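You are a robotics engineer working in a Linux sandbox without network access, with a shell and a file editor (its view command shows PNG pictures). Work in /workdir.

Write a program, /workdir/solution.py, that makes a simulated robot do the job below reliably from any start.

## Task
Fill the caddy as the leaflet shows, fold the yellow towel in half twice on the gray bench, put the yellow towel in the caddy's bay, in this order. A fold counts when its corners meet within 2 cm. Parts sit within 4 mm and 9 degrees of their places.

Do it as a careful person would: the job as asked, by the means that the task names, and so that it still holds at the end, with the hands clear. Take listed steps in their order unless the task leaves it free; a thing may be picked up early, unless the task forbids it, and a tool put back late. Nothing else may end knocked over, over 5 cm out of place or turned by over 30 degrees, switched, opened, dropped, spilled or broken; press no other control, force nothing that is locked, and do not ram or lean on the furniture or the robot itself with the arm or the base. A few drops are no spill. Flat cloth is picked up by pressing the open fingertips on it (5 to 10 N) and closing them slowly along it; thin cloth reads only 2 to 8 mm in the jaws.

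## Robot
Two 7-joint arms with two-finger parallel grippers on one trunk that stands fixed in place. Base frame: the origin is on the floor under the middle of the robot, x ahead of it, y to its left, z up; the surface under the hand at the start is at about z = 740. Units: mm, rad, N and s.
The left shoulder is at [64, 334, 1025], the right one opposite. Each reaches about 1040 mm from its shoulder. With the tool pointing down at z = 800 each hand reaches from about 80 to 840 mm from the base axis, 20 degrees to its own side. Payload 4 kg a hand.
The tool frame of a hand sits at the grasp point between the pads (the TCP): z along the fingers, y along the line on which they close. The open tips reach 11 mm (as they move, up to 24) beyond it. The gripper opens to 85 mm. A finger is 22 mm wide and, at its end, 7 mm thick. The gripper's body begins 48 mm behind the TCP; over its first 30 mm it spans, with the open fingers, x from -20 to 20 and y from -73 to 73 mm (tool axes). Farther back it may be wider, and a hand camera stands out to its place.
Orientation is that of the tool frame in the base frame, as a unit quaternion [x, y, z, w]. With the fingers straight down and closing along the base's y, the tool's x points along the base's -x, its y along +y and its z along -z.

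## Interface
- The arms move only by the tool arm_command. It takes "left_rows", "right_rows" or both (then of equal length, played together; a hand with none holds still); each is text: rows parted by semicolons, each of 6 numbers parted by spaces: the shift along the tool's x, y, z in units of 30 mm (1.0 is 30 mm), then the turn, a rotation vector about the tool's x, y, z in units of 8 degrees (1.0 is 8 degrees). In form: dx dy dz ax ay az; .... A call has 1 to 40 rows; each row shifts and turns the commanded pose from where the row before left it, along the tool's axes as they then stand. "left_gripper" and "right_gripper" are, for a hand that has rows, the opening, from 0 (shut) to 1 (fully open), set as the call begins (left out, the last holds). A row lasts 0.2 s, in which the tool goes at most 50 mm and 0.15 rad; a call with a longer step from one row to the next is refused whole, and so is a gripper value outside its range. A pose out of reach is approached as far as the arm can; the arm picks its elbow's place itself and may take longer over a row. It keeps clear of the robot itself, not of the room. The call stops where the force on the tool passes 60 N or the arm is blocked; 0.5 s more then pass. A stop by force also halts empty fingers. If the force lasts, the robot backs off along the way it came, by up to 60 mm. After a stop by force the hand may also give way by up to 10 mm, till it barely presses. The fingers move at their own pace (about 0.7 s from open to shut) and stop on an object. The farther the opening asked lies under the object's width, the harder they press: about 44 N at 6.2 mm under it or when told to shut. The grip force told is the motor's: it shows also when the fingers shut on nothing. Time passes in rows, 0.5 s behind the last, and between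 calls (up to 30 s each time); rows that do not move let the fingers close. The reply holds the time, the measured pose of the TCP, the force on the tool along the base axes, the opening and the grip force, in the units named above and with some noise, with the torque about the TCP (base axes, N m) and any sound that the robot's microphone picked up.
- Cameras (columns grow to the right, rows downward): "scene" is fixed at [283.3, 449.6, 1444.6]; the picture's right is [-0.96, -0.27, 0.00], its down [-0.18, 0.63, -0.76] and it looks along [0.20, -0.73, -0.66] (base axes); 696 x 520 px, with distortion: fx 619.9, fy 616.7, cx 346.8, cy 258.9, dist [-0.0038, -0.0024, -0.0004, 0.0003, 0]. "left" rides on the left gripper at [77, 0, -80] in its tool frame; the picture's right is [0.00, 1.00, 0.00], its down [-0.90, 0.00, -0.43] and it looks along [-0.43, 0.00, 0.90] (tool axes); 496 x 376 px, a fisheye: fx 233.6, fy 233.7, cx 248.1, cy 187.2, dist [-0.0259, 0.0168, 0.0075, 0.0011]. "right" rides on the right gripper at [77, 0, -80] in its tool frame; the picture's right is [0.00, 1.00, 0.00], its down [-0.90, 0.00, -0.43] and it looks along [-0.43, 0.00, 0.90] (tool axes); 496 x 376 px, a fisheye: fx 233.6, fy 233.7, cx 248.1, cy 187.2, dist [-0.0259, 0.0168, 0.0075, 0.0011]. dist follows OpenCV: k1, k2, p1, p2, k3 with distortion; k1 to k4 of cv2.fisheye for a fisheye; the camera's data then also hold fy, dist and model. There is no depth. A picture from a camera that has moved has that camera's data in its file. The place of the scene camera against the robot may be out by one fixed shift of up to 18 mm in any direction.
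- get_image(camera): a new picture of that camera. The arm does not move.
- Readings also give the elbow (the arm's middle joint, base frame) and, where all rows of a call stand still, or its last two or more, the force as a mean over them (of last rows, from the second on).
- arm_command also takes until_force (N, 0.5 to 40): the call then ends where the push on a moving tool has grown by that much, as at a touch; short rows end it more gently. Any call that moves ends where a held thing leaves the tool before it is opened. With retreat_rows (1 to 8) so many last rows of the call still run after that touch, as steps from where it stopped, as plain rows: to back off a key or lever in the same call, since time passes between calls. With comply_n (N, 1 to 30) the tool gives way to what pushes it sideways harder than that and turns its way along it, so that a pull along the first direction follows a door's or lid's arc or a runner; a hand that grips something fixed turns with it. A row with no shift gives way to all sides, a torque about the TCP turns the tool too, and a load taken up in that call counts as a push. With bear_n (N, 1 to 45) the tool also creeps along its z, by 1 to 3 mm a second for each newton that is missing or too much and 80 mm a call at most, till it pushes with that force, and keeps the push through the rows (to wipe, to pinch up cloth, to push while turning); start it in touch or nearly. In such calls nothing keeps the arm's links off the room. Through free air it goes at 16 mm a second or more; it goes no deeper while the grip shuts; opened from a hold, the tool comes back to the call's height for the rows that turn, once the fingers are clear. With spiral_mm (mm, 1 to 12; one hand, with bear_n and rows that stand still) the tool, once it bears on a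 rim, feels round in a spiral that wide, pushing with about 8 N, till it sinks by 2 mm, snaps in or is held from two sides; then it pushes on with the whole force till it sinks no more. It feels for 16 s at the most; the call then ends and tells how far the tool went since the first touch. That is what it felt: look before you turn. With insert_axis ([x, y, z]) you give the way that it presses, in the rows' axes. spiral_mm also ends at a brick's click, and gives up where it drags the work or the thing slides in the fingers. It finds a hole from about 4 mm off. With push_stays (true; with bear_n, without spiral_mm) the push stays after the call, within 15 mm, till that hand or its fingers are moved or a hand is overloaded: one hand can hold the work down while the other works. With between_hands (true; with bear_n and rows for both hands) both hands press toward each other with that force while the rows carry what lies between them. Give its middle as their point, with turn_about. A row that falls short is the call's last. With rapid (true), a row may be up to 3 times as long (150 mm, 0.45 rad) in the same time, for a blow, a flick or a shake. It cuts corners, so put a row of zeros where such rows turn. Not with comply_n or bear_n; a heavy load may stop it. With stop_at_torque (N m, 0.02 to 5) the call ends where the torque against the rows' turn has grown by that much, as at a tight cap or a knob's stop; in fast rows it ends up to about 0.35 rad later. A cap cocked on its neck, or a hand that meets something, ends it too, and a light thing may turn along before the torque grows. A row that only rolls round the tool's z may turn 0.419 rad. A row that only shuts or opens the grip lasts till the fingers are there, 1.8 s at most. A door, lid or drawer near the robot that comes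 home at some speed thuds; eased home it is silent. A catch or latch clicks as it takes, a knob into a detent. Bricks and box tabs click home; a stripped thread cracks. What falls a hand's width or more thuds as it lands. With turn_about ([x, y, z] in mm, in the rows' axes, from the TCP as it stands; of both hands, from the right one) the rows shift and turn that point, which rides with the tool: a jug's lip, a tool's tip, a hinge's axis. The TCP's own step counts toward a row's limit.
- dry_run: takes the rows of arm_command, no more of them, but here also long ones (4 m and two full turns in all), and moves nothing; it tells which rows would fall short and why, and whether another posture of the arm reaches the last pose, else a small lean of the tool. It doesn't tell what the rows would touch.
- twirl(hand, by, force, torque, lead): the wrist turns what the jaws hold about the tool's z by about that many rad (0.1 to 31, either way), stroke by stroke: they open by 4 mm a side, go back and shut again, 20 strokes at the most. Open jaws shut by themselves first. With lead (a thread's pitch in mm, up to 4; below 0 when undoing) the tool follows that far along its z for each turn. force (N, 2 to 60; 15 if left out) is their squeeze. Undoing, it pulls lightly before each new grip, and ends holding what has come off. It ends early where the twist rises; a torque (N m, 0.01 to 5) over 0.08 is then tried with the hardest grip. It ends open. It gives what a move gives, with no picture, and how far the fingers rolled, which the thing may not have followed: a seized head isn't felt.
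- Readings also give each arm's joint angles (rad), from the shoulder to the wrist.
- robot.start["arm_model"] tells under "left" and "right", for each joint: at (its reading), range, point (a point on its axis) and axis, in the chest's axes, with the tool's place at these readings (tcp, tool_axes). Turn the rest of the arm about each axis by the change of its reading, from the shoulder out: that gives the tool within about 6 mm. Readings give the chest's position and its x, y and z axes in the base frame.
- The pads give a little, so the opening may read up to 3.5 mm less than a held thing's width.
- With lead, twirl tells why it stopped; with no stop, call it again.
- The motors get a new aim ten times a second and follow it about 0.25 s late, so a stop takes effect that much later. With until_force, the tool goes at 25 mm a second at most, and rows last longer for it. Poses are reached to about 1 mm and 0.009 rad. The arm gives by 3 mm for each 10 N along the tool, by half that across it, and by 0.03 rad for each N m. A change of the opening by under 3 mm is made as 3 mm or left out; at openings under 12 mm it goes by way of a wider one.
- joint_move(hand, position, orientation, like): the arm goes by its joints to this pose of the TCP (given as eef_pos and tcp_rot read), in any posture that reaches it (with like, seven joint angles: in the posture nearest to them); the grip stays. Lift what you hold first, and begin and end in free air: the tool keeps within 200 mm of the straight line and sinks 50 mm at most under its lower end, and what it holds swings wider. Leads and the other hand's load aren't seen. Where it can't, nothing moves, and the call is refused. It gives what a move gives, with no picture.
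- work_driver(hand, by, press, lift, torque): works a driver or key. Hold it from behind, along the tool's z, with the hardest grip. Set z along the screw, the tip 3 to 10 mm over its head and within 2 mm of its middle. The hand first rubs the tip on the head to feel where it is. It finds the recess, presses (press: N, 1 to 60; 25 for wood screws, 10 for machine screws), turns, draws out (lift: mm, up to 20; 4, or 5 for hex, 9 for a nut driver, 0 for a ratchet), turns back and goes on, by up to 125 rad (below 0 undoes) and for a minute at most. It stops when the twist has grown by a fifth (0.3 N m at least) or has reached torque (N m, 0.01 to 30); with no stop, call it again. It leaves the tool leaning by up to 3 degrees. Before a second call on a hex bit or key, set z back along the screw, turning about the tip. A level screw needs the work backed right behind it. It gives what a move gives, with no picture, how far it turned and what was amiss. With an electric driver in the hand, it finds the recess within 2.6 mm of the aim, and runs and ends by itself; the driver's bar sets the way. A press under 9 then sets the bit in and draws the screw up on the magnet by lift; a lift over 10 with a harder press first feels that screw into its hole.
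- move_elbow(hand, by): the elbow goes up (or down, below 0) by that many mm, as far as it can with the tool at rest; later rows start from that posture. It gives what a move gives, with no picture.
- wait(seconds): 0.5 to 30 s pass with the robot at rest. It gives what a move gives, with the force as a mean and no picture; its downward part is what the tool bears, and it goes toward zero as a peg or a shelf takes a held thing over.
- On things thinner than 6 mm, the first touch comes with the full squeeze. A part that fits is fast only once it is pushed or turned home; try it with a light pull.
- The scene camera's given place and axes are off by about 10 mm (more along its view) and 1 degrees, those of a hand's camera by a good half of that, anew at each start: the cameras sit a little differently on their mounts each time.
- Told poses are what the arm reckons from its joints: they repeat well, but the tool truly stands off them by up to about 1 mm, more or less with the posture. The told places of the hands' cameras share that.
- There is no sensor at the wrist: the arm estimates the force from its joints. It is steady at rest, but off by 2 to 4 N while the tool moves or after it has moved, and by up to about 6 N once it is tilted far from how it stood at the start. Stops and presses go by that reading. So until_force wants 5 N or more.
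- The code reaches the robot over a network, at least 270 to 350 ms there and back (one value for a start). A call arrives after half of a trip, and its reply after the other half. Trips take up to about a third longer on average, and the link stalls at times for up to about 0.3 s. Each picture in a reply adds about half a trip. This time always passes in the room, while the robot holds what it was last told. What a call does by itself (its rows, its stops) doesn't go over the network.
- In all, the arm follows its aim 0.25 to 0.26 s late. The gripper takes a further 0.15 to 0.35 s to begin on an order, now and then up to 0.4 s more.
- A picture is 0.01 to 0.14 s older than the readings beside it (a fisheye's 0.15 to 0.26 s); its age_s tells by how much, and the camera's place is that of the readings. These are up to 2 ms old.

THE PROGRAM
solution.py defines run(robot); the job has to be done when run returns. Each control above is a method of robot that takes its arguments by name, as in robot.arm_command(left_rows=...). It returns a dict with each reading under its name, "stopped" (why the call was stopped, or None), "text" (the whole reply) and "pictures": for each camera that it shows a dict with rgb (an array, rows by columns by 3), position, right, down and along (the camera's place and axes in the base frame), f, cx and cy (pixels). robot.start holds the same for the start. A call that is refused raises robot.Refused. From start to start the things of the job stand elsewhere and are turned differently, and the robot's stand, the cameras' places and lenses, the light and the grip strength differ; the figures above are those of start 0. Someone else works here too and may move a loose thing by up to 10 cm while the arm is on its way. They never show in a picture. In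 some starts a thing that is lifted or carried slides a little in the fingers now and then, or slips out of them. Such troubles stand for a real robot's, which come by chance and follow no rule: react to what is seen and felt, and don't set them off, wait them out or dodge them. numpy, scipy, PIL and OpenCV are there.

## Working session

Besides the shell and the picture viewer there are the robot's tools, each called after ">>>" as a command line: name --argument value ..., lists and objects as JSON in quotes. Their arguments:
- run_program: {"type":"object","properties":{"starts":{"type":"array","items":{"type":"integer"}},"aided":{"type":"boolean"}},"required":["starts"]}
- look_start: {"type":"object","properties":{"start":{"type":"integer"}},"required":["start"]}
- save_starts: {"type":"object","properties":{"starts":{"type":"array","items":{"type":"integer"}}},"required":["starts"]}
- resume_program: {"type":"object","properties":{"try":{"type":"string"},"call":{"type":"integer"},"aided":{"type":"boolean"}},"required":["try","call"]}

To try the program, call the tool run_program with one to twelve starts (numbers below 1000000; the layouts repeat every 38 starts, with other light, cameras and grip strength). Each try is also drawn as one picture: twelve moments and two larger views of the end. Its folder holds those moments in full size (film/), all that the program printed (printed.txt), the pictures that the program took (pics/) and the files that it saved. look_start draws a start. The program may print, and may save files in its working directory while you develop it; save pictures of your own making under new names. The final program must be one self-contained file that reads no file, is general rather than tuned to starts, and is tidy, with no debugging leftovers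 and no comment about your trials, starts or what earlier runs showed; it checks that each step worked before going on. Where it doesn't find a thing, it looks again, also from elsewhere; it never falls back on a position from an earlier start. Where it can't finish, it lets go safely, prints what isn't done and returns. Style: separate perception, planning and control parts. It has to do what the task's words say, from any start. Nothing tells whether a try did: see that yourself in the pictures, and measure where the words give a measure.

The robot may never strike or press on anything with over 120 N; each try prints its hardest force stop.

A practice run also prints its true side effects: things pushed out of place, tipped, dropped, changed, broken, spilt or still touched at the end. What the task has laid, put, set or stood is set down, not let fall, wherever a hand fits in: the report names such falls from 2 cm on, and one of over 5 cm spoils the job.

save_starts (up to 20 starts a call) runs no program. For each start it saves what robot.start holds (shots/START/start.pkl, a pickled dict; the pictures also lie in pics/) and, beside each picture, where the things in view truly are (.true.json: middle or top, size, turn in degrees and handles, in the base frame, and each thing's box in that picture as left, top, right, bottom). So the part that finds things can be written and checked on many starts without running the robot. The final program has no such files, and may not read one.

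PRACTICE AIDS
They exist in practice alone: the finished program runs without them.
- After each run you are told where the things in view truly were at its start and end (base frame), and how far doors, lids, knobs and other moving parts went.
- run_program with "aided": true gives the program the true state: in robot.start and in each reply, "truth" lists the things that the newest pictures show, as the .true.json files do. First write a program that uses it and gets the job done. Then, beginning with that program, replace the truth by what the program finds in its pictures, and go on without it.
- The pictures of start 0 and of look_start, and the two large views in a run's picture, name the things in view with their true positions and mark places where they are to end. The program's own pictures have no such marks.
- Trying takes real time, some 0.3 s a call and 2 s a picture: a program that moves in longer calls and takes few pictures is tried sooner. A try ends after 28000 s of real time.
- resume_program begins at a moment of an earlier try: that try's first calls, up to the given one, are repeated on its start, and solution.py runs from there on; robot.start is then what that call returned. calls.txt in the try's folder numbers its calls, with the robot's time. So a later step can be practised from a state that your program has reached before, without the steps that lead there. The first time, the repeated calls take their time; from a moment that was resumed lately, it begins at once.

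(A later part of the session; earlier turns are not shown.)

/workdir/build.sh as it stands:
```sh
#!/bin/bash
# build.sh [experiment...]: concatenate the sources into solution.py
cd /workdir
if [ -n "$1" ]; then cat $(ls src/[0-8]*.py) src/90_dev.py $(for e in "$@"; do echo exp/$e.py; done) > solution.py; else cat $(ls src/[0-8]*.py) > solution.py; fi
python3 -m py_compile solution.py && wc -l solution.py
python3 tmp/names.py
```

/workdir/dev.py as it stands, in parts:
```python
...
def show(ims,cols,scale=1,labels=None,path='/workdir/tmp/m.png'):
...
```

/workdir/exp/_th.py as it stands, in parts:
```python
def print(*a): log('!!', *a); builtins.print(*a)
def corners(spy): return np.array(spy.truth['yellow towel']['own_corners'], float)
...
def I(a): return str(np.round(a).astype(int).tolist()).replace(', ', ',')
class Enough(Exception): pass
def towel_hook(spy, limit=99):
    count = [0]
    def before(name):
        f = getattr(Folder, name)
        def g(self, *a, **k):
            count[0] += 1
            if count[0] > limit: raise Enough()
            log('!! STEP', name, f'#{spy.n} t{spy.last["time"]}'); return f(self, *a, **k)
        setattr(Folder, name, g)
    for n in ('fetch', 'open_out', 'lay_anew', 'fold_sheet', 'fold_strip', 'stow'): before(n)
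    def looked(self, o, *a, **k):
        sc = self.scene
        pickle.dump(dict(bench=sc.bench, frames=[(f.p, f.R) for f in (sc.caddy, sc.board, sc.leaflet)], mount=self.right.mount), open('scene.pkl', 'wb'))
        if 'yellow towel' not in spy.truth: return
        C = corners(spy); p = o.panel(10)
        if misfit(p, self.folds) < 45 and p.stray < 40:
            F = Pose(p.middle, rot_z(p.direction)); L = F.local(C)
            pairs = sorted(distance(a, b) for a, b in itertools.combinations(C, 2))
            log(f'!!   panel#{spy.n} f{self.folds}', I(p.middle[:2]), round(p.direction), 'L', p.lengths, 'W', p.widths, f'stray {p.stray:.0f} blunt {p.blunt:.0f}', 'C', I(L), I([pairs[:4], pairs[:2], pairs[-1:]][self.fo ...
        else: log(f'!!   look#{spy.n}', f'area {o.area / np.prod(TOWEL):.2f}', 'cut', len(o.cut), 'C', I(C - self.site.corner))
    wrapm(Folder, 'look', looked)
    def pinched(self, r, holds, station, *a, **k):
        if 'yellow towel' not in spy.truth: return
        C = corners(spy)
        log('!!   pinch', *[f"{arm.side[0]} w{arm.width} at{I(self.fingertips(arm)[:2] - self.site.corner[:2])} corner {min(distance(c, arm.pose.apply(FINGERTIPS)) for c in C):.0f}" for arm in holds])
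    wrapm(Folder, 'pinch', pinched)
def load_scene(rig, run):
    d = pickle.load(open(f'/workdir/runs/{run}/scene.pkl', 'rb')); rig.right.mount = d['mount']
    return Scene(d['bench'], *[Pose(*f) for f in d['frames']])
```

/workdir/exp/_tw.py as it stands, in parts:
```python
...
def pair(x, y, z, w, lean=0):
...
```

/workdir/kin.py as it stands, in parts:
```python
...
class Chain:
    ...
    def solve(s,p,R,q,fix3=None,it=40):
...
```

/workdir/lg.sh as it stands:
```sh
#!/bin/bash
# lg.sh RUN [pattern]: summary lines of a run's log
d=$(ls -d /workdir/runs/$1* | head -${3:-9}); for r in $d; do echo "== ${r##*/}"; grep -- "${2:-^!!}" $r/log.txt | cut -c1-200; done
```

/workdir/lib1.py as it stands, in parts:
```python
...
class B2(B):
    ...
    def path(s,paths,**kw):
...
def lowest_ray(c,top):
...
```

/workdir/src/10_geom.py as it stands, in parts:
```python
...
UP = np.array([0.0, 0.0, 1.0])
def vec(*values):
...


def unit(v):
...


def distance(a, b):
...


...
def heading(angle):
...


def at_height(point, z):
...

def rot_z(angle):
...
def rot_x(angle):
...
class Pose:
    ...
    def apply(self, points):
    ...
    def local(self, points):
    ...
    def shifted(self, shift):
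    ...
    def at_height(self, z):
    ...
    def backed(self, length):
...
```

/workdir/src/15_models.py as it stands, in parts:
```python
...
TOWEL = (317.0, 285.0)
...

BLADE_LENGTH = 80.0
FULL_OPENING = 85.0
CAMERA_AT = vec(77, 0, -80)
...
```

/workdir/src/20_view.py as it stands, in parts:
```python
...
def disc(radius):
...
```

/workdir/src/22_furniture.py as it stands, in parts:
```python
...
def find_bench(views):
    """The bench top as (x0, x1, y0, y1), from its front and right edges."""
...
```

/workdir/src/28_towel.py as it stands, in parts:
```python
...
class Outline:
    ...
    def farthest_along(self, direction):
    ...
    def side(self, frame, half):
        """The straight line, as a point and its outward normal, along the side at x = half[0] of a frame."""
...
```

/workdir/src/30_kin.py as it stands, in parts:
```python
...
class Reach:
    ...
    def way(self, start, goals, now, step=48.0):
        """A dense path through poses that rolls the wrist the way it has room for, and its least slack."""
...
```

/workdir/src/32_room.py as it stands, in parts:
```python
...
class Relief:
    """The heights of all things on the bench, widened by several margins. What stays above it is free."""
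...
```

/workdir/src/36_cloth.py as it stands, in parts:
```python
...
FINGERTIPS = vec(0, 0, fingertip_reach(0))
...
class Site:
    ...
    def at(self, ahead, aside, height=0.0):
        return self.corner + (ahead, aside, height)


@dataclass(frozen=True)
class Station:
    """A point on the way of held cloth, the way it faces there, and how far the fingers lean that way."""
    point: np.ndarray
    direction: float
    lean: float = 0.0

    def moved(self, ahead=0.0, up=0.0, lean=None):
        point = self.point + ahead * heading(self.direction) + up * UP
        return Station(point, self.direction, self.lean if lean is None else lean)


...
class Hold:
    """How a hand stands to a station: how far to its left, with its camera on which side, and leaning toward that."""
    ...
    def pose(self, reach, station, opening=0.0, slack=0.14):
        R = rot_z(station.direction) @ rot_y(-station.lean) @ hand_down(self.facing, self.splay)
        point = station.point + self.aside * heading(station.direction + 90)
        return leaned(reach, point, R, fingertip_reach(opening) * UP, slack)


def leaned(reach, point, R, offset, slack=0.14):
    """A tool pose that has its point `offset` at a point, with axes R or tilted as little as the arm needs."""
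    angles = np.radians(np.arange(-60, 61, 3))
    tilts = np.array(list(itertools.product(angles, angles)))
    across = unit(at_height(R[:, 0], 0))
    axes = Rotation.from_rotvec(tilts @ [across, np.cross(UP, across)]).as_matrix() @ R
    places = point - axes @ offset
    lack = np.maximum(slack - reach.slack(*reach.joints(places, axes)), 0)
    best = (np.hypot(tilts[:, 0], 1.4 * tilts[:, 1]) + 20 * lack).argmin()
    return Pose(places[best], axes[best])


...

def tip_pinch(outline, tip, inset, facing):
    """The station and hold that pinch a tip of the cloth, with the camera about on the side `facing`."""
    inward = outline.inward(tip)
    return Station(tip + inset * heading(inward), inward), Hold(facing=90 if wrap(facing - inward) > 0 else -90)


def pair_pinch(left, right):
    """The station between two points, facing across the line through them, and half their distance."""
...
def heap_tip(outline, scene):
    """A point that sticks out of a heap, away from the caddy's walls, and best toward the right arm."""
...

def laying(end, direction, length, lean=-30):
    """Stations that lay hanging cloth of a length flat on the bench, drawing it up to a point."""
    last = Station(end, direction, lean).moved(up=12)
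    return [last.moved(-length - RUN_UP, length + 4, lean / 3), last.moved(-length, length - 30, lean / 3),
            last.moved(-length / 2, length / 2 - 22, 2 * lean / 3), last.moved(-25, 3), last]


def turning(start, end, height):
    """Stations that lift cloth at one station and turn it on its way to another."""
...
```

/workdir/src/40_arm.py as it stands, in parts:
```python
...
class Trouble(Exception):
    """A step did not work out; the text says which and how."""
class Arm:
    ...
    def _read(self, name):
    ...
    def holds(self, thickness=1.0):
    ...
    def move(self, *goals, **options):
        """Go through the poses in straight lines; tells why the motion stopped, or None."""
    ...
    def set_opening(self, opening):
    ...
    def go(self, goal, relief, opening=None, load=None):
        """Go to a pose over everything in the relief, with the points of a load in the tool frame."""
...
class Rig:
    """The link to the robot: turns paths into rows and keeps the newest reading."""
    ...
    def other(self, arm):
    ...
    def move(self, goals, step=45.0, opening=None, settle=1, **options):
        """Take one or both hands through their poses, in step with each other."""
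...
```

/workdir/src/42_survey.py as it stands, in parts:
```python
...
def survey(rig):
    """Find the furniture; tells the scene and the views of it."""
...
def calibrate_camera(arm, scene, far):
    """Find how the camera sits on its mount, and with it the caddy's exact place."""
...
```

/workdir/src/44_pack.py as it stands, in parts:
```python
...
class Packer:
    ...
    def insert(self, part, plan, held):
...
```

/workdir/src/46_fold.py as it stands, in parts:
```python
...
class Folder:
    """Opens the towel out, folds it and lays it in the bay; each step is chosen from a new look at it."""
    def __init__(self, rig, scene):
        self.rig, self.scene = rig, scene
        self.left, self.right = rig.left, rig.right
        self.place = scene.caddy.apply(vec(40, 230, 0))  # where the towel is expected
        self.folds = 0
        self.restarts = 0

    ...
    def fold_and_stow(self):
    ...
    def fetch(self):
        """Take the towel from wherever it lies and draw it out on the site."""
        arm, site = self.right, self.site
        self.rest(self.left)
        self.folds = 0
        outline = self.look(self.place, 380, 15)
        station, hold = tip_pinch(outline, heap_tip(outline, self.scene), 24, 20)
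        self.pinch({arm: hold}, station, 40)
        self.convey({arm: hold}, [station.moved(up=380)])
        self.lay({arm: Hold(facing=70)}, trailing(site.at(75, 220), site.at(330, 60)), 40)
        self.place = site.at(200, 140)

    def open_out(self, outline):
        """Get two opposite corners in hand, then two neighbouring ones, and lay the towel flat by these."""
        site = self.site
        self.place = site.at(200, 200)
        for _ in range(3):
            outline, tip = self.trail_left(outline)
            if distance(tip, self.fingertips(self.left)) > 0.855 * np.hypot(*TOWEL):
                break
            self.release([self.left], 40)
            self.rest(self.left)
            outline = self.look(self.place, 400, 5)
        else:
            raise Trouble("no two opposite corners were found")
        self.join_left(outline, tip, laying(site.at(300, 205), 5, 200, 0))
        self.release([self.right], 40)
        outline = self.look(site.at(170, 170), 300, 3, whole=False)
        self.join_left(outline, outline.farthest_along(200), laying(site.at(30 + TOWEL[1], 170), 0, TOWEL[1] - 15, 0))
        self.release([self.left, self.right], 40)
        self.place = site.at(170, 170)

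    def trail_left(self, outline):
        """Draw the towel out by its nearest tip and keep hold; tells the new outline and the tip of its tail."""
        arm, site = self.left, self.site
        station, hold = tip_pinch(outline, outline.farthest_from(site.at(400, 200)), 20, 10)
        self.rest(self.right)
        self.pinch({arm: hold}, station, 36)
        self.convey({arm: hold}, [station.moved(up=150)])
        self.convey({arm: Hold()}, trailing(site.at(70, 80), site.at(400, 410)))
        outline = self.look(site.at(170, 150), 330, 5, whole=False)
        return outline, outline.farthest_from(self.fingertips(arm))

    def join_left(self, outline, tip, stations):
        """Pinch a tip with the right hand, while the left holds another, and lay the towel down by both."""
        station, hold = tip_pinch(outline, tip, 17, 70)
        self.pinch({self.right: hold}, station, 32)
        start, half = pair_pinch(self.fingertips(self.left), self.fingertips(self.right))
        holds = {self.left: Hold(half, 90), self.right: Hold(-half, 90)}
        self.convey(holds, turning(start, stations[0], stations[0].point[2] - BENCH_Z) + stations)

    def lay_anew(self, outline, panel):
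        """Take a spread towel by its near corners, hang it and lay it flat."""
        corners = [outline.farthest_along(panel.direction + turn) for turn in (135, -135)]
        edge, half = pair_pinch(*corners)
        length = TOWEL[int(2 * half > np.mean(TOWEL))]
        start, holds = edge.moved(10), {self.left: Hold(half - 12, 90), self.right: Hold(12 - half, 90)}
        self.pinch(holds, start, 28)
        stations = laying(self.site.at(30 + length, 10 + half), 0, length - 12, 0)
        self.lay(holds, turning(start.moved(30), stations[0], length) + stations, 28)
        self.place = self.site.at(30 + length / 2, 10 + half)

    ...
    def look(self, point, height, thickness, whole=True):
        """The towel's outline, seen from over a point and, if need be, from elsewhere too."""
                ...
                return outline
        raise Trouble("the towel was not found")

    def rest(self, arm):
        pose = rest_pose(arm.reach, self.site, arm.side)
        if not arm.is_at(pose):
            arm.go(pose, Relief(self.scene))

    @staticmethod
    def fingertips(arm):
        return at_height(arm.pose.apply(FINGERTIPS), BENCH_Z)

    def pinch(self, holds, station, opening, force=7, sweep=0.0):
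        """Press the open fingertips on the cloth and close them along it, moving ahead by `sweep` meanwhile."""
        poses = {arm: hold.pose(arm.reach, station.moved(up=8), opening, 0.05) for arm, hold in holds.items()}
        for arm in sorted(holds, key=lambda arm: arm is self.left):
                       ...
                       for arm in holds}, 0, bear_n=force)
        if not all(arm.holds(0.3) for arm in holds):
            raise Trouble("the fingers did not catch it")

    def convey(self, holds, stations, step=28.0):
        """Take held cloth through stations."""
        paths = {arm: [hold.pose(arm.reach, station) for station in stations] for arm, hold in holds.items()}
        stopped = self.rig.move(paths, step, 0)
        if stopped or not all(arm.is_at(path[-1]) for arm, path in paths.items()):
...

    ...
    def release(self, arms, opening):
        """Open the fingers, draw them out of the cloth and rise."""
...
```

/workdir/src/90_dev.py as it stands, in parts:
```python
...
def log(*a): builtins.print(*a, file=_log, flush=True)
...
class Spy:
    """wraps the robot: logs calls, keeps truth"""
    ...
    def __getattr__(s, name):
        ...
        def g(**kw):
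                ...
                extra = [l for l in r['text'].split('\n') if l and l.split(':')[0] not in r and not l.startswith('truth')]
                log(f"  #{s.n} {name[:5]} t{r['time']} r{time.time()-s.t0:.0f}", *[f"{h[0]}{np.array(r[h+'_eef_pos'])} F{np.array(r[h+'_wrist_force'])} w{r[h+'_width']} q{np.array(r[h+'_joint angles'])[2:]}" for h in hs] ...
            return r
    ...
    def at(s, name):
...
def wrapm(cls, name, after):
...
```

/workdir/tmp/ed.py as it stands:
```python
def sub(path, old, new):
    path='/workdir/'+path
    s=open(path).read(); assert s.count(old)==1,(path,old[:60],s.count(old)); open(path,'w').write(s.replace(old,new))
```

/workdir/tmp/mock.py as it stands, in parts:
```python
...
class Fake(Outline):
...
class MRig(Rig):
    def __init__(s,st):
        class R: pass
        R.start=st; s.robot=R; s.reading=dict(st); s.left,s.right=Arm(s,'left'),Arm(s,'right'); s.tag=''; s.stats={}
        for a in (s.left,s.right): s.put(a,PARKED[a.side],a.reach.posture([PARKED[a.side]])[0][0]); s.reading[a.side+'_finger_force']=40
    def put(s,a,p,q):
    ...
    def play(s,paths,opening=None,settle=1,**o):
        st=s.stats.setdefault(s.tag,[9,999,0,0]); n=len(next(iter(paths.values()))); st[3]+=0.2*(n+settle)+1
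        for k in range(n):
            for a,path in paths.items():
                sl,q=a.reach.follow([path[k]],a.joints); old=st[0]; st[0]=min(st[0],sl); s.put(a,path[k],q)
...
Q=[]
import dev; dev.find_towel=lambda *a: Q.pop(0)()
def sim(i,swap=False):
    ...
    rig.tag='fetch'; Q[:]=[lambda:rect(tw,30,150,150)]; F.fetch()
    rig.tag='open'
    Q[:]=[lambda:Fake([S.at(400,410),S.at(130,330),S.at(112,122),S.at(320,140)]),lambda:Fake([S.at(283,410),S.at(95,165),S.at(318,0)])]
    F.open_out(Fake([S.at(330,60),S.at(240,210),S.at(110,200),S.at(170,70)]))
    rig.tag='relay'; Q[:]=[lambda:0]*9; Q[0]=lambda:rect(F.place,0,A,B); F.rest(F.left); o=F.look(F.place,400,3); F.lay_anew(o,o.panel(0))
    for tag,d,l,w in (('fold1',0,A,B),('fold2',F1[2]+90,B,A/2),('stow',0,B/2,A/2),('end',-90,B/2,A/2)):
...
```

```bash
cd /workdir; python3 - <<'E'
import sys; sys.path.insert(0,'tmp')
from ed import sub
# ---- perception
open('src/28_towel.py','a').write('''def lowest_ray(view, top):
    """The line of sight, as a point and a direction, to the lowest tip of the towel that hangs from a point."""
    red, blue, _ = cv2.split(view.tone)
    rays = view.rays(np.dstack(np.indices(red.shape)[::-1]))
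    offset = top - view.camera.p
    passing = rays * np.linalg.norm(offset[:2]) / np.linalg.norm(rays[..., :2], axis=-1, keepdims=True) - offset
    near = (np.linalg.norm(passing[..., :2], axis=-1) < 170) & (passing[..., 2] > -np.hypot(*TOWEL) - 15)
    cloth = np.uint8((blue < -0.3) & (red > -0.1) & (red < 0.45) & near & (view.clear > 0))
    count, labels, sizes, _ = cv2.connectedComponentsWithStats(cv2.morphologyEx(cloth, cv2.MORPH_OPEN, disc(1)))
    if count < 2 or sizes[1:, 4].max() < 300:
        return None
    rays = rays[labels == 1 + sizes[1:, 4].argmax()]
    return view.camera.p, unit(rays[np.argsort(rays[:, 2])[:5]].mean(axis=0))


def hanging_tip(views, top):
    """Where the lowest tip of the hanging towel is, or None if the views do not agree on it."""
    lines = [lowest_ray(view, top) for view in views]
    if not all(lines):
        return None
    across = [np.eye(3) - np.outer(direction, direction) for _, direction in lines]
    tip = np.linalg.solve(sum(across), sum(matrix @ origin for matrix, (origin, _) in zip(across, lines)))
    miss = max(np.linalg.norm(matrix @ (tip - origin)) for matrix, (origin, _) in zip(across, lines))
    return tip if miss < 6 and distance(tip[:2], top[:2]) < 120 else None


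''')
# ---- planning
sub('src/36_cloth.py','''        return self.corner + (ahead, aside, height)

''','''        return self.corner + (ahead, aside, height)

    @property
    def overhead(self):
        """Where a hand holds the towel up so that it hangs clear of everything."""
        return vec(520, self.corner[1] + 120, 1395)

''')
sub('src/36_cloth.py','''    """A point on the way of held cloth, the way it faces there, and how far the fingers lean that way."""
    point: np.ndarray
    direction: float
    lean: float = 0.0
''','''    """A point on the way of held cloth, and the way it faces there."""
    point: np.ndarray
    direction: float = 0.0
    lean: float = 0.0  # how far the fingers lean that way
    bank: float = 0.0  # how steeply the line from the right hand to the left one rises
''')
sub('src/36_cloth.py','''        point = station.point + self.aside * heading(station.direction + 90)
''','''        point = station.point + rot_z(station.direction) @ rot_x(station.bank) @ vec(0, self.aside, 0)
''')
sub('src/36_cloth.py','''    across = unit(at_height(R[:, 0], 0))
    axes = Rotation.from_rotvec(tilts @ [across, np.cross(UP, across)]).as_matrix() @ R
''','''    closing = unit(at_height(R[:, 1], 0))
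    axes = Rotation.from_rotvec(tilts @ [np.cross(closing, UP), closing]).as_matrix() @ R
''')
sub('src/36_cloth.py','''def tip_pinch(''','''def level_hold(side, half=0.0):
    """The hold of a hand that reaches in from its own side with level fingers."""
    return Hold(SIDES[side] * half, -75 * SIDES[side], 88)


def tip_pinch(''')
sub('src/36_cloth.py','''def laying(''','''def wheeling(start, end, banks):
    """Stations that wheel two hands round each other, while their middle goes from one point to another."""
    count = int(abs(banks[1] - banks[0]) / 20) + 2
    return [Station(point, bank=bank) for point, bank in zip(np.linspace(start, end, count), np.linspace(*banks, count))][1:]


def laying(''')
sub('src/15_models.py','''BLADE_LENGTH = 80.0
''','''SIDES = {"left": 1, "right": -1}
BLADE_LENGTH = 80.0
''')
s=open('src/46_fold.py').read()
a=s.index('    def open_out('); b=s.index('    def lay_anew(')
s=s[:a]+'''    def open_out(self, outline):
        """Get two opposite corners in hand, then two neighbouring ones, and lay the towel flat by these."""
        site = self.site
        self.place = site.at(200, 170)
        tip = heap_tip(outline, self.scene)
        holder = self.left if tip[1] > site.at(0, 170)[1] else self.right
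        self.rest(self.rig.other(holder))
        self.lift_heap(holder, outline, tip)
        self.convey({holder: level_hold(holder.side)}, [Station(site.overhead)], 40)
        for turn in range(4):
            length = self.catch_lowest(self.rig.other(holder))
            if turn and length > 0.72 * np.hypot(*TOWEL):
                break
            holder = self.hand_over(holder, length)
        else:
            raise Trouble("no two opposite corners were found")
        middle = site.overhead - length / 2 * UP
        self.convey({arm: level_hold(arm.side, length / 2 - 10) for arm in self.arms},
                    wheeling(middle, at_height(middle, 1120), (90 * SIDES[holder.side], 0)), 40)
        self.spread(Station(site.at(100, 150, 310)), length / 2 - 10, site.at(290, 200), 200)
        self.release([self.right], 40)
        self.take_neighbour()
        start, half = pair_pinch(self.fingertips(self.left), self.fingertips(self.right))
        raised = Station(site.at(100, 150, 350))
        self.convey(self.inward_holds(half), turning(start, raised, 300))
        length = TOWEL[int(2 * half + 35 > np.mean(TOWEL))]
        self.spread(raised, half, site.at(30 + length, 170), length - 20)
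        self.release(self.arms, 40)
        self.place = site.at(30 + length / 2, 170)

    def lift_heap(self, arm, outline, tip):
        station, hold = tip_pinch(outline, tip, 24, -20 * SIDES[arm.side])
        self.pinch({arm: hold}, station, 40)
        self.convey({arm: hold}, [station.moved(up=380)], 40)

    def catch_lowest(self, arm):
        """Grip the lowest tip of the towel that hangs from the other hand; tells how far below that hand it was."""
        hold, top = level_hold(arm.side), self.rig.other(arm).pose.apply(FINGERTIPS)
        ahead, aside = heading(hold.facing), heading(hold.facing + 90)
        for height in (975, 1010, 1060):
            views = []
            for offset in (85, -85):
                station = Station(at_height(top - 165 * ahead + offset * aside, height))
                arm.go(hold.pose(arm.reach, station), Relief(self.scene), FULL_OPENING)
                views.append(arm.look())
            tip = hanging_tip(views, top)
            if tip is None:
                continue
            before, there = (hold.pose(arm.reach, Station(tip + 22 * UP + depth * ahead)) for depth in (-60, 20))
            arm.move(before, there, step=30)
            arm.set_opening(0)
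            if self.has_cloth(arm):
                return distance(top, arm.pose.apply(FINGERTIPS))
            arm.move(before, opening=FULL_OPENING)
        raise Trouble("its lowest corner could not be caught")

    def hand_over(self, holder, length):
        """Bring the lower hand to the top, and let the towel hang from it alone; tells that hand."""
        sign, top, half = SIDES[holder.side], self.site.overhead, min(length / 2 - 10, 120)
        self.convey({arm: level_hold(arm.side, half) for arm in self.arms},
                    wheeling(top - length / 2 * UP, top + rot_x(-50 * sign) @ vec(0, sign * half, 0),
                             (90 * sign, -50 * sign)), 40)
        holder.set_opening(FULL_OPENING)
        holder.move(holder.aim.backed(90), settle=0)
        return self.rig.other(holder)

    def take_neighbour(self):
        """Pinch one of the two free corners of the towel, which lies as a triangle, with the right hand."""
        outline = self.look(self.site.at(140, 160), 270, 3, whole=False)
        station, hold = tip_pinch(outline, outline.farthest_along(200), 14, 70)
        self.pinch({self.right: hold}, station, 28)

    def inward_holds(self, half):
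        return {arm: Hold(SIDES[arm.side] * half, -90 * SIDES[arm.side], 8) for arm in self.arms}

    def spread(self, raised, half, end, length):
        """Pull the towel taut between the hands at a station, and lay it down up to a point."""
        self.convey(self.inward_holds(half), [raised], 40)
        self.rig.move({arm: [hold.pose(arm.reach, raised)] for arm, hold in self.inward_holds(half + 40).items()},
                      until_force=6)
        half = distance(self.fingertips(self.left), self.fingertips(self.right)) / 2 - 4
        self.convey(self.inward_holds(half), laying(end, 0, length, 0))

'''+s[b:]
s=s.replace('''        station, hold = tip_pinch(outline, heap_tip(outline, self.scene), 24, 20)
        self.pinch({arm: hold}, station, 40)
        self.convey({arm: hold}, [station.moved(up=380)])
''','''        self.lift_heap(arm, outline, heap_tip(outline, self.scene))
''')
s=s.replace('arm.holds(0.3)','self.has_cloth(arm)')
s=s.replace('''        self.left, self.right = rig.left, rig.right
''','''        self.arms = self.left, self.right = rig.left, rig.right
''')
s=s.replace('''    def pinch(self''','''    @staticmethod
    def has_cloth(arm):
        return 0.3 < arm.width < 16

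    def pinch(self''')
s=s.replace('self.rig.move(paths, step, 0)','self.rig.move(paths, step)')
open('src/46_fold.py','w').write(s)
sub('src/90_dev.py',"""w{r[h+'_width']} q""","""w{r[h+'_width']}/{r[h+'_finger_force']:.0f} q""")
s=open('tmp/mock.py').read()
s=s.replace("s.reading[a.side+'_finger_force']=40","s.reading[a.side+'_finger_force']=40; s.reading[a.side+'_width']=3")
s=s.replace("""    Q[:]=[lambda:Fake([S.at(400,410),S.at(130,330),S.at(112,122),S.at(320,140)]),lambda:Fake([S.at(283,410),S.at(95,165),S.at(318,0)])]
    F.open_out(Fake([S.at(330,60),S.at(240,210),S.at(110,200),S.at(170,70)]))
""","""    for tag,shape in (('openR',[S.at(330,60),S.at(240,210),S.at(110,200),S.at(170,70)]),('openL',[S.at(330,160),S.at(240,410),S.at(110,200),S.at(170,170)])):
        rig.tag=tag; F.rest(F.left); Q[:]=[lambda:Fake([S.at(290,390),S.at(80,180),S.at(290,0)])]; LL[:]=[380,300]
        F.open_out(Fake(shape))
""").replace("    rig.tag='open'\n","")
s=s.replace("import dev;","LL=[]\nimport dev; dev.hanging_tip=lambda v,top: top-vec(20,10,LL.pop());")
s=s.replace("        for k in range(n):\n","        if o.get('until_force')==6: n=max(1,n//2)\n        for k in range(n):\n")
open('tmp/mock.py','w').write(s)
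E
python3 tmp/mock.py 3,21,8,13,20,29 2>&1 | cut -c1-220 | head -50
```

```text
[228, 68, -62]
  SLACK openR move hand_over left 2 3 [ 488.2  463.3 1238.5] [ 0.3 -0.9 -0.2] -116 [-0.9  0.6 -0.   1.2 -1.2  2.1  2.2]
  SLACK openL move hand_over left 2 3 [ 488.2  463.3 1238.5] [ 0.3 -0.9 -0.2] -116 [-0.9  0.6 -0.   1.2 -1.2  2.1  2.2]
3 [345.  83.] fetch 0.14/189/0 openR -0.04/87/0 openL -0.04/87/0 relay 0.14/145/0 fold1 0.15/55/0 fold2 0.14/41/8 stow 0.19/108/0 end 0.94/534/0 [30, 105, 111, 31, 28, 32, 34, 4]
  SLACK openR move hand_over left 2 3 [ 489.7  450.5 1232.9] [ 0.3 -0.9 -0.2] -104 [-0.9  0.6 -0.   1.2 -1.2  2.1  2.1]
  SLACK openL move hand_over left 2 3 [ 489.7  450.5 1232.9] [ 0.3 -0.9 -0.2] -104 [-0.9  0.6 -0.   1.2 -1.2  2.1  2.1]
21 [395.  68.] fetch 0.15/185/0 openR -0.03/114/0 openL -0.03/114/0 relay 0.16/145/0 fold1 0.15/49/0 fold2 0.14/43/9 stow 0.06/102/0 end 0.76/529/0 
  SLACK openR move catch_lowest left 0 8 [407.  192.7 986.5] [ 0.3 -1.   0. ] -174 [-0.5  0.9 -0.   2.3 -1.3  1.6 -2.8]
  SLACK openL move go left 0 5 [696.  294.3 904.4] [ 0.  -0.1 -1. ] -90 [-0.   0.9 -0.   0.9 -0.1  1.3 -4.7]
REGROUP left openL
  SLACK relay move go left 0 5 [696.  294.3 904.4] [ 0.  -0.1 -1. ] -90 [-0.   0.9 -0.   0.9 -0.1  1.3 -4.7]
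REGROUP left relay
8 [395. -70.] fetch 0.15/183/0 openR -2.03/124/0 openL -2.03/124/0 relay -1.89/145/0 fold1 0.18/93/0 fold2 0.15/40/8 stow 0.26/99/0 end 0.51/550/0 
  SLACK openR move hand_over left 2 3 [ 490.5  409.1 1215.1] [ 0.3 -1.  -0. ] -75 [-0.8  0.6  0.   1.5 -1.3  2.   2.1]
  SLACK openL move hand_over left 2 3 [ 490.5  409.1 1215.1] [ 0.3 -1.  -0. ] -75 [-0.8  0.6  0.   1.5 -1.3  2.   2.1]
13 [280.  25.] fetch 0.14/164/0 openR -0.00/113/0 openL -0.00/113/0 relay 0.07/145/0 fold1 0.14/81/0 fold2 0.17/40/8 stow 0.27/93/0 end 0.82/532/0 
  SLACK openR move catch_lowest left 0 8 [407.  192.7 986.5] [ 0.3 -1.   0. ] -174 [-0.5  0.9 -0.   2.3 -1.3  1.6 -2.8]
  SLACK openL move go left 0 4 [595.  293.5 912.9] [ 0.  -0.1 -1. ] -90 [-0.   0.6 -0.   1.4 -0.2  1.1 -4.6]
REGROUP left openL
  SLACK relay move go left 0 4 [595.  293.5 912.9] [ 0.  -0.1 -1. ] -90 [-0.   0.6 -0.   1.4 -0.2  1.1 -4.6]
REGROUP left relay
20 [280. -70.] fetch 0.15/180/0 openR -2.06/128/0 openL -2.06/128/0 relay -1.88/145/0 fold1 0.17/121/0 fold2 0.23/40/8 stow 0.43/93/0 end 0.77/550/0 
  SLACK openR move catch_lowest left 0 8 [407.1 153.3 985.7] [ 0.2 -1.   0.1] 174 [-0.4  0.9 -0.   2.3 -1.4  1.6 -2.8]
  SLACK openL move go left 0 4 [660.  254.2 912.9] [ 0.  -0.1 -1. ] -90 [ 0.1  0.8  0.   1.1 -0.1  1.2 -4.7]
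REGROUP left openL
  SLACK relay move go left 0 4 [660.  254.2 912.9] [ 0.  -0.1 -1. ] -90 [ 0.1  0.8  0.   1.1 -0.1  1.2 -4.7]
REGROUP left relay
29 [ 345. -109.] fetch 0.16/176/0 openR -2.14/128/0 openL -2.14/128/0 relay -1.97/145/0 fold1 0.15/115/0 fold2 0.14/40/8 stow 0.32/98/0 end 0.88/550/0 
```

```bash
cd /workdir; python3 - <<'E'
import sys; sys.path.insert(0,'tmp')
from ed import sub
sub('src/36_cloth.py','''    """The hold of a hand that reaches in from its own side with level fingers."""
    return Hold(SIDES[side] * half, -75 * SIDES[side], 88)''','''    """The hold of a hand that reaches in from its own side with level fingers, its camera underneath."""
    return Hold(SIDES[side] * half, 105 * SIDES[side], -85)''')
f='src/46_fold.py'
sub(f,"ahead, aside = heading(hold.facing), heading(hold.facing + 90)","ahead, aside = heading(hold.facing + 180), heading(hold.facing + 90)")
sub(f,"(975, 1010, 1060)","(1075, 1100, 1140)")
sub(f,"min(length / 2 - 10, 120)","min(length / 2 - 10, 150)")
sub(f,"rot_x(-50 * sign)","rot_x(-58 * sign)"); sub(f,"-50 * sign)), 40)","-58 * sign)), 40)")
sub(f,"backed(90)","backed(55)")
sub(f,"self.spread(Station(site.at(100, 150, 310)), length / 2 - 10, site.at(290, 200), 200)","self.spread(Station(site.at(100, 150, 310)), length / 2 - 10, site.at(290, 200), 200, -90)")
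sub(f,"self.convey(self.inward_holds(half), turning(","self.convey(self.pair(half), turning(")
s=open(f).read()
a=s.index('    def inward_holds('); b=s.index('    def lay_anew(')
s=s[:a]+'''    def pair(self, half, right_facing=90):
        return {self.left: Hold(half, 90), self.right: Hold(-half, right_facing)}

    def spread(self, raised, half, end, length, right_facing=90):
        """Pull the towel taut between the hands at a station, and lay it down up to a point."""
        self.convey(self.pair(half, right_facing), [raised], 40)
        self.rig.move({arm: [arm.aim.shifted(40 * SIDES[arm.side] * heading(90))] for arm in self.arms}, until_force=6)
        half = distance(self.fingertips(self.left), self.fingertips(self.right)) / 2 - 4
        self.convey(self.pair(half, right_facing), laying(end, 0, length, 0))

'''+s[b:]
s=s.replace("-20 * SIDES[arm.side])\n        self.pinch","20)\n        self.pinch")
open(f,'w').write(s)
E
python3 tmp/mock.py 3,21,8,13,20,29 2>&1 | cut -c1-220 | head -50
```

```text
[228, 68, -62]
3 [345.  83.] fetch 0.14/189/0 openR 0.04/72/0 openL 0.04/72/0 relay 0.14/145/0 fold1 0.15/55/0 fold2 0.14/41/8 stow 0.19/108/0 end 0.94/534/0 [30, 95, 98, 28, 28, 32, 34, 4]
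21 [395.  68.] fetch 0.15/185/0 openR 0.02/93/0 openL 0.02/93/0 relay 0.16/145/0 fold1 0.15/49/0 fold2 0.14/43/9 stow 0.06/102/0 end 0.76/529/0 
8 [395. -70.] fetch 0.15/183/0 openR 0.14/126/0 openL 0.14/126/0 relay 0.14/145/0 fold1 0.18/93/0 fold2 0.15/40/8 stow 0.26/99/0 end 0.51/550/0 
13 [280.  25.] fetch 0.14/164/0 openR 0.13/86/0 openL 0.13/86/0 relay 0.07/145/0 fold1 0.14/81/0 fold2 0.17/40/8 stow 0.27/93/0 end 0.82/532/0 
20 [280. -70.] fetch 0.15/180/0 openR 0.14/125/0 openL 0.14/125/0 relay 0.11/145/0 fold1 0.17/121/0 fold2 0.23/40/8 stow 0.43/93/0 end 0.77/550/0 
29 [ 345. -109.] fetch 0.16/176/0 openR 0.14/137/0 openL 0.14/137/0 relay 0.35/145/0 fold1 0.15/115/0 fold2 0.14/40/8 stow 0.32/98/0 end 0.88/550/0 
```

```bash
cd /workdir; python3 - <<'E'
import sys; sys.path.insert(0,'tmp')
from ed import sub
sub('exp/_th.py',"""    wrapm(Folder, 'pinch', pinched)
""","""    wrapm(Folder, 'pinch', pinched)
    def caught(self, r, arm):
        C = corners(spy); k = np.argmin([distance(c, arm.pose.p) for c in C])
        log(f'!!   caught {arm.side[0]} w{arm.width} L{r:.0f} corner{k}', I(arm.pose.local(C[k])), 'z', I(C[:, 2]))
    wrapm(Folder, 'catch_lowest', caught)
    f = hanging_tip
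    def tip(views, top):
        t = f(views, top); C = corners(spy); log('!!   tip', None if t is None else I(t - top), 'true', I(C[C[:, 2].argmin()] - top)); return t
    globals()['hanging_tip'] = tip
""")
E
cat > exp/tw.py <<'E'
def run(robot):
    spy = Spy(robot); rig = Rig(spy); towel_hook(spy, 3)
    def resqueeze(self, r, holds, *a, **k):
        for op in (0, 0.05):
            weak = [arm for arm in holds if arm._read('finger_force') < 18]
            if weak:
                before = [arm._read('finger_force') for arm in weak]
                rig.play({arm: [arm.aim] for arm in weak}, op, 0); log('!!   resqueeze', op, before, [(arm.width, arm._read('finger_force')) for arm in weak])
    wrapm(Folder, 'pinch', resqueeze)
    def let_go(self): raise Enough()
    Folder.let_go = let_go
    try:
        scene, views = survey(rig); folder = Folder(rig, scene)
        calibrate_camera(rig.right, scene, views); scene.bench = find_bench(views); log('> mount', rig.right.mount.round(2).tolist())
        folder.fold_and_stow(); print('DONE', spread(spy), I(scene.caddy.local(corners(spy))))
    except (Trouble, Enough) as t: print('FAILED', t)
E
./build.sh _th tw
```

```text
2629 solution.py
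```

>>> run_program --starts '[7,21,8,20]' --aided true

```text
start 7: the program ran to its end; ended at 148 s after 61 calls; force stops 0; side effects: tk towel is still touched; picture: runs/037_start7/film.png
truly, at the start (base frame, mm): green caddy middle [610.0, -217.0, 755.0], turned -84.0 degrees; bamboo rib middle [623.0, -454.0, 776.0], turned -87.0 degrees; blue rib middle [666.0, -452.0, 776.0], turned -87.0 degrees; red rib middle [580.0, -456.0, 776.0], turned -87.0 degrees; slip jar middle [785.0, -543.0, 765.0], turned -40.0 degrees; texture roller middle [496.0, -630.0, 773.0], turned 53.0 degrees; round stamp middle [565.0, -584.0, 766.0], turned 108.0 degrees; square stamp middle [616.0, -376.0, 775.0], turned -11.0 degrees; slip brush middle [388.0, -425.0, 819.0], turned -87.0 degrees; yellow towel middle [596.0, 51.0, 758.0], its own corners [[558.0, 61.0, 743.0], [508.0, 123.0, 764.0], [673.0, 19.0, 741.0], [651.0, -46.0, 748.0]], 24% lying open; gray bench top [735.0, -170.0, 740.0], turned -90.0 degrees; caddy's bay top [664.0, -211.0, 746.0], turned -84.0 degrees; drying board middle [525.0, -459.0, 754.0], turned -87.0 degrees
truly, at the end (base frame, mm): green caddy middle [610.0, -217.0, 755.0], turned -84.0 degrees; bamboo rib middle [623.0, -454.0, 776.0], turned -87.0 degrees; blue rib middle [666.0, -452.0, 776.0], turned -87.0 degrees; red rib middle [580.0, -456.0, 776.0], turned -87.0 degrees; slip jar middle [785.0, -543.0, 765.0], turned -40.0 degrees; texture roller middle [496.0, -630.0, 773.0], turned 53.0 degrees; round stamp middle [565.0, -584.0, 766.0], turned 108.0 degrees; square stamp middle [616.0, -376.0, 775.0], turned -11.0 degrees; slip brush middle [388.0, -425.0, 819.0], turned -87.0 degrees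; yellow towel middle [598.0, 150.0, 747.0], its own corners [[500.0, 138.0, 741.0], [660.0, -54.0, 751.0], [458.0, 157.0, 740.0], [629.0, 359.0, 765.0]], 54% lying open; gray bench top [735.0, -170.0, 740.0], turned -90.0 degrees; caddy's bay top [664.0, -211.0, 746.0], turned -84.0 degrees
towel: the fingers did not catch it
FAILED

start 21: the program ran to its end; ended at 128 s after 61 calls; force stops 0; side effects: tk towel is still touched; picture: runs/037_start21/film.png
truly, at the start (base frame, mm): green caddy middle [605.0, -115.0, 755.0], turned -77.0 degrees; bamboo rib middle [693.0, -430.0, 776.0], turned -90.0 degrees; blue rib middle [736.0, -430.0, 776.0], turned -90.0 degrees; red rib middle [650.0, -430.0, 776.0], turned -90.0 degrees; slip jar middle [862.0, -429.0, 765.0], turned 119.0 degrees; texture roller middle [502.0, -296.0, 773.0], turned -137.0 degrees; round stamp middle [661.0, -352.0, 775.0], turned 56.0 degrees; square stamp middle [520.0, -491.0, 775.0], turned -45.0 degrees; slip brush middle [460.0, -390.0, 819.0], turned -90.0 degrees; yellow towel middle [662.0, 122.0, 759.0], its own corners [[611.0, 113.0, 741.0], [595.0, 196.0, 766.0], [720.0, 105.0, 741.0], [671.0, 22.0, 741.0]], 22% lying open; caddy's bay top [659.0, -102.0, 746.0], turned -77.0 degrees; drying board middle [595.0, -430.0, 754.0], turned -90.0 degrees
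truly, at the end (base frame, mm): green caddy middle [605.0, -115.0, 755.0], turned -77.0 degrees; bamboo rib middle [693.0, -430.0, 776.0], turned -90.0 degrees; blue rib middle [736.0, -430.0, 776.0], turned -90.0 degrees; red rib middle [650.0, -430.0, 776.0], turned -90.0 degrees; slip jar middle [862.0, -429.0, 765.0], turned 119.0 degrees; texture roller middle [502.0, -296.0, 773.0], turned -137.0 degrees; round stamp middle [661.0, -352.0, 775.0], turned 56.0 degrees; square stamp middle [520.0, -491.0, 775.0], turned -45.0 degrees; slip brush middle [460.0, -390.0, 819.0], turned -90.0 degrees; yellow towel middle [509.0, 193.0, 1325.0], its own corners [[574.0, 182.0, 1333.0], [522.0, 195.0, 1379.0], [589.0, 200.0, 1220.0], [508.0, 231.0, 1156.0]], 11% lying open; gray bench top [785.0, -120.0, 740.0], turned -90.0 degrees; caddy's bay top [659.0, -102.0, 746.0], turned -77.0 degrees
towel: its lowest corner could not be caught
FAILED

start 8: the program ran to its end; ended at 189 s after 80 calls; force stops 0; side effects: tk towel is still touched; picture: runs/037_start8/film.png
truly, at the start (base frame, mm): green caddy middle [664.0, -323.0, 755.0], turned -96.0 degrees; bamboo rib middle [702.0, -582.0, 776.0], turned -95.0 degrees; blue rib middle [745.0, -586.0, 776.0], turned -95.0 degrees; red rib middle [659.0, -579.0, 776.0], turned -95.0 degrees; slip jar middle [617.0, -509.0, 774.0], turned -156.0 degrees; texture roller middle [545.0, -725.0, 773.0], turned 30.0 degrees; round stamp middle [440.0, -435.0, 766.0], turned -101.0 degrees; square stamp middle [445.0, -612.0, 775.0], turned -180.0 degrees; slip brush middle [473.0, -524.0, 819.0], turned -95.0 degrees; yellow towel middle [696.0, -34.0, 759.0], its own corners [[652.0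, -42.0, 741.0], [618.0, 41.0, 757.0], [743.0, -54.0, 768.0], [746.0, -127.0, 741.0]], 24% lying open; gray bench top [785.0, -270.0, 740.0], turned -90.0 degrees; caddy's bay top [719.0, -329.0, 746.0], turned -96.0 degrees; drying board middle [604.0, -574.0, 754.0], turned -95.0 degrees
truly, at the end (base frame, mm): green caddy middle [664.0, -323.0, 755.0], turned -96.0 degrees; bamboo rib middle [702.0, -582.0, 776.0], turned -95.0 degrees; blue rib middle [745.0, -586.0, 776.0], turned -95.0 degrees; red rib middle [659.0, -579.0, 776.0], turned -95.0 degrees; slip jar middle [617.0, -509.0, 774.0], turned -156.0 degrees; texture roller middle [545.0, -725.0, 773.0], turned 30.0 degrees; round stamp middle [440.0, -435.0, 766.0], turned -101.0 degrees; square stamp middle [445.0, -612.0, 775.0], turned -180.0 degrees; slip brush middle [473.0, -524.0, 819.0], turned -95.0 degrees; yellow towel middle [625.0, 132.0, 752.0], its own corners [[491.0, 116.0, 752.0], [700.0, -67.0, 754.0], [499.0, 160.0, 741.0], [697.0, 325.0, 801.0]], 46% lying open; gray bench top [785.0, -270.0, 740.0], turned -90.0 degrees; caddy's bay top [719.0, -329.0, 746.0], turned -96.0 degrees
towel: the hands did not get it to its place: stopped in row 6 (right hand): the held thing left the tool; the commanded pose is now the measured one
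FAILED

start 20: the program ran to its end; ended at 133 s after 56 calls; force stops 0; side effects: tk towel is still touched; picture: runs/037_start20/film.png
truly, at the start (base frame, mm): green caddy middle [454.0, -315.0, 755.0], turned -78.0 degrees; bamboo rib middle [493.0, -580.0, 776.0], turned -90.0 degrees; blue rib middle [536.0, -580.0, 776.0], turned -90.0 degrees; red rib middle [450.0, -580.0, 776.0], turned -90.0 degrees; slip jar middle [343.0, -708.0, 765.0], turned -147.0 degrees; texture roller middle [453.0, -701.0, 750.0], turned 0.0 degrees; round stamp middle [603.0, -609.0, 766.0], turned 127.0 degrees; square stamp middle [457.0, -757.0, 766.0], turned 46.0 degrees; slip brush middle [260.0, -540.0, 819.0], turned -90.0 degrees; yellow towel middle [486.0, -85.0, 759.0], its own corners [[446.0, -88.0, 741.0], [412.0, -11.0, 768.0], [545.0, -75.0, 741.0], [538.0, -183.0, 741.0]], 22% lying open; gray bench top [585.0, -270.0, 740.0], turned -90.0 degrees; caddy's bay top [507.0, -304.0, 746.0], turned -78.0 degrees; drying board middle [395.0, -580.0, 754.0], turned -90.0 degrees; throwing kit leaflet middle [781.0, -279.0, 873.0], turned -86.0 degrees
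truly, at the end (base frame, mm): green caddy middle [454.0, -315.0, 755.0], turned -78.0 degrees; bamboo rib middle [493.0, -580.0, 776.0], turned -90.0 degrees; blue rib middle [536.0, -580.0, 776.0], turned -90.0 degrees; red rib middle [450.0, -580.0, 776.0], turned -90.0 degrees; slip jar middle [343.0, -708.0, 765.0], turned -147.0 degrees; texture roller middle [453.0, -701.0, 750.0], turned 0.0 degrees; round stamp middle [603.0, -609.0, 766.0], turned 127.0 degrees; square stamp middle [457.0, -757.0, 766.0], turned 46.0 degrees; slip brush middle [260.0, -540.0, 819.0], turned -90.0 degrees; yellow towel middle [531.0, 135.0, 748.0], its own corners [[392.0, 130.0, 743.0], [603.0, -70.0, 743.0], [409.0, 123.0, 741.0], [571.0, 334.0, 750.0]], 48% lying open; gray bench top [585.0, -270.0, 740.0], turned -90.0 degrees; caddy's bay top [507.0, -304.0, 746.0], turned -78.0 degrees
towel: the fingers did not catch it
FAILED
```

```bash
cd /workdir; ./lg.sh 037; grep -h 'until_force.: 6' -A1 runs/037*/log.txt | cut -c1-260
```

```text
== 037_start20
!!   look#20 area 0.23 cut 0 C [[166,-20,1],[132,57,28],[265,-7,1],[258,-115,1]]
!! STEP open_out #20 t44.0
!!   pinch r w2.4 at[147,43] corner 35
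!!   tip [-36,20,-374] true [-30,26,-378]
!!   caught l w2.8 L354 corner3 [14,0,26] z [1148,1386,1121,1026]
!!   tip [25,-56,-340] true [24,-59,-345]
!!   caught r w1.6 L321 corner1 [24,-1,-3] z [1174,1056,1185,1380]
!!   look#50 area 0.47 cut 76 C [[115,200,4],[327,-5,3],[134,191,4],[290,403,10]]
!! towel: the fingers did not catch it
!! FAILED 
== 037_start21
!!   look#20 area 0.21 cut 0 C [[217,44,1],[201,127,26],[326,36,1],[277,-47,1]]
!! STEP open_out #20 t45.9
!!   pinch r w4.9 at[217,112] corner 32
!!   tip None true [-39,30,-273]
!!   tip [-15,-29,-232] true [-39,30,-273]
!!   caught l w2.8 L216 corner2 [35,32,14] z [1300,1379,1150,1122]
!!   tip [-6,12,-201] true [-2,10,-206]
!!   caught r w7.3 L183 corner1 [15,-3,32] z [1250,1199,1353,1344]
!!   tip None true [-12,42,-239]
!!   tip None true [-13,43,-239]
!!   tip None true [-12,43,-239]
!! towel: its lowest corner could not be caught
!! FAILED 
== 037_start7
!!   look#20 area 0.25 cut 0 C [[216,110,3],[166,172,24],[331,68,1],[309,3,8]]
!! STEP open_out #20 t44.8
!!   pinch r w6.8 at[189,157] corner 3
!!   resqueeze 0 [14.3] [(6.8, 13.8)]
!!   resqueeze 0.05 [13.8] [(6.8, 14.1)]
!!   tip None true [-36,39,-292]
!!   tip [-41,30,-287] true [-36,38,-292]
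!!   caught l w1.5 L268 corner3 [26,-2,10] z [1294,1394,1160,1105]
!!   tip [-31,-52,-330] true [-32,-57,-334]
!!   caught r w2.5 L312 corner1 [15,11,-7] z [1205,1073,1151,1370]
!!   look#56 area 0.49 cut 99 C [[158,187,1],[329,-4,11],[100,204,1],[287,408,25]]
!! towel: the fingers did not catch it
!! FAILED 
== 037_start8
!!   look#20 area 0.24 cut 0 C [[258,30,1],[224,113,17],[349,18,28],[352,-55,1]]
!! STEP open_out #20 t45.2
!!   pinch r w2.9 at[245,97] corner 30
!!   tip [-37,23,-370] true [-40,30,-371]
!!   caught l w1.5 L349 corner3 [7,-2,-32] z [1147,1415,1143,1045]
!!   tip [20,-38,-306] true [8,-62,-329]
!!   caught r w2.9 L286 corner1 [34,19,-1] z [1176,1079,1184,1393]
!!   tip None true [-7,51,-305]
!!   tip [1,53,-302] true [-3,51,-305]
!!   caught l w2.5 L282 corner3 [21,1,-1] z [1233,1362,1182,1095]
!!   tip [-17,-82,-324] true [-17,-79,-325]
!!   caught r w2.5 L309 corner1 [19,1,16] z [1173,1074,1181,1375]
!!   look#72 area 0.47 cut 64 C [[93,183,6],[311,0,15],[110,230,1],[291,402,36]]
!!   pinch r w1.1 at[111,185] corner 1
!!   resqueeze 0 [8.2] [(1.1, 8.1)]
!!   resqueeze 0.05 [8.1] [(1.1, 8.1)]
!! towel: the hands did not get it to its place: stopped in row 6 (right hand): the held thing left the tool; the commanded pose is now the measured one
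!! FAILED 
  #45 arm_c t105.8 r262 l[ 379.2  273.9 1074.3] F[ 1.1 -0.5 -0.8] w2.8/7 q[ 0.1  1.7  0.   1.4 -1.7] r[ 379.8 -108.6 1073.8] F[1.5 1.  1. ] w1.6/39 q[-0.3  1.6  0.1  1.4 -2.2] {'until_force': 6} 
  #46 arm_c t110.8 r279 l[569.8 320.2 776.3] F[ 0.4  0.1 -0.1] w2.8/7 q[ 0.2  1.6 -0.2  0.7 -1.5] r[571.3 -55.  775.4] F[-0.4 -0.8  1.5] w1.6/40 q[-0.2  1.3  0.2  0.9 -2.2]  
--
  #51 arm_c t118.6 r316 l[ 441.3  286.9 1074.1] F[-1.8 -0.8 -2.4] w1.5/42 q[ 0.2  1.6 -0.   1.4 -1.6] r[ 441.6  -84.9 1073.9] F[ 0.7  2.6 -2.2] w2.5/6 q[ 0.3  1.4 -0.1  1.4 -2. ] {'until_force': 6} 
  #52 arm_c t123.6 r335 l[631.7 333.  776.2] F[-0.4  0.8  2.3] w1.5/42 q[ 0.2  1.4 -0.2  0.9 -1.4] r[632.1 -30.6 775.4] F[ 0.5 -0.1 -1.7] w2.5/7 q[ 0.3  1.  -0.3  1.1 -1.9]  
--
  #67 arm_c t155.1 r430 l[ 492.7  261.7 1073.9] F[-1.2 -1.4  0.3] w2.5/7 q[ 0.3  1.4 -0.1  1.4 -1.6] r[ 493.6 -106.3 1074.4] F[ 0.1  2.8 -1.5] w2.5/27 q[ 0.3  1.2 -0.1  1.5 -2. ] {'until_force': 6} 
  #68 arm_c t160.2 r449 l[684.4 308.7 775.2] F[-0.8  0.  -0.6] w2.5/7 q[ 0.3  1.1 -0.3  1.  -1.4] r[683.9 -52.3 775.2] F[-0.5  1.5 -1.6] w2.5/27 q[ 0.2  0.8 -0.2  1.2 -1.9]  
```

```bash
cd /workdir; cat > tmp/mv.py <<'E'
import sys; sys.path.insert(0,'/workdir')
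from dev import *
# mv.py cols scale run:slice ...
ims=[];L=[]
for a in sys.argv[3:]:
    run,ns=a.split(':',1); V=views(run)
    V=eval('V['+ns+']') if ':' in ns else [v for v in V if v.n in eval(ns+',')]
    ims+=[v.rgb for v in V]; L+=[f'{run[4:]} {v.side[0]}{v.n}' for v in V]
show(ims,int(sys.argv[1]),float(sys.argv[2]),L)
E
python3 tmp/mv.py 5 0.56 037_start7:9: 037_start21:9:14 037_start8:9:14 037_start20:9:14
```

```text
(no output)
```

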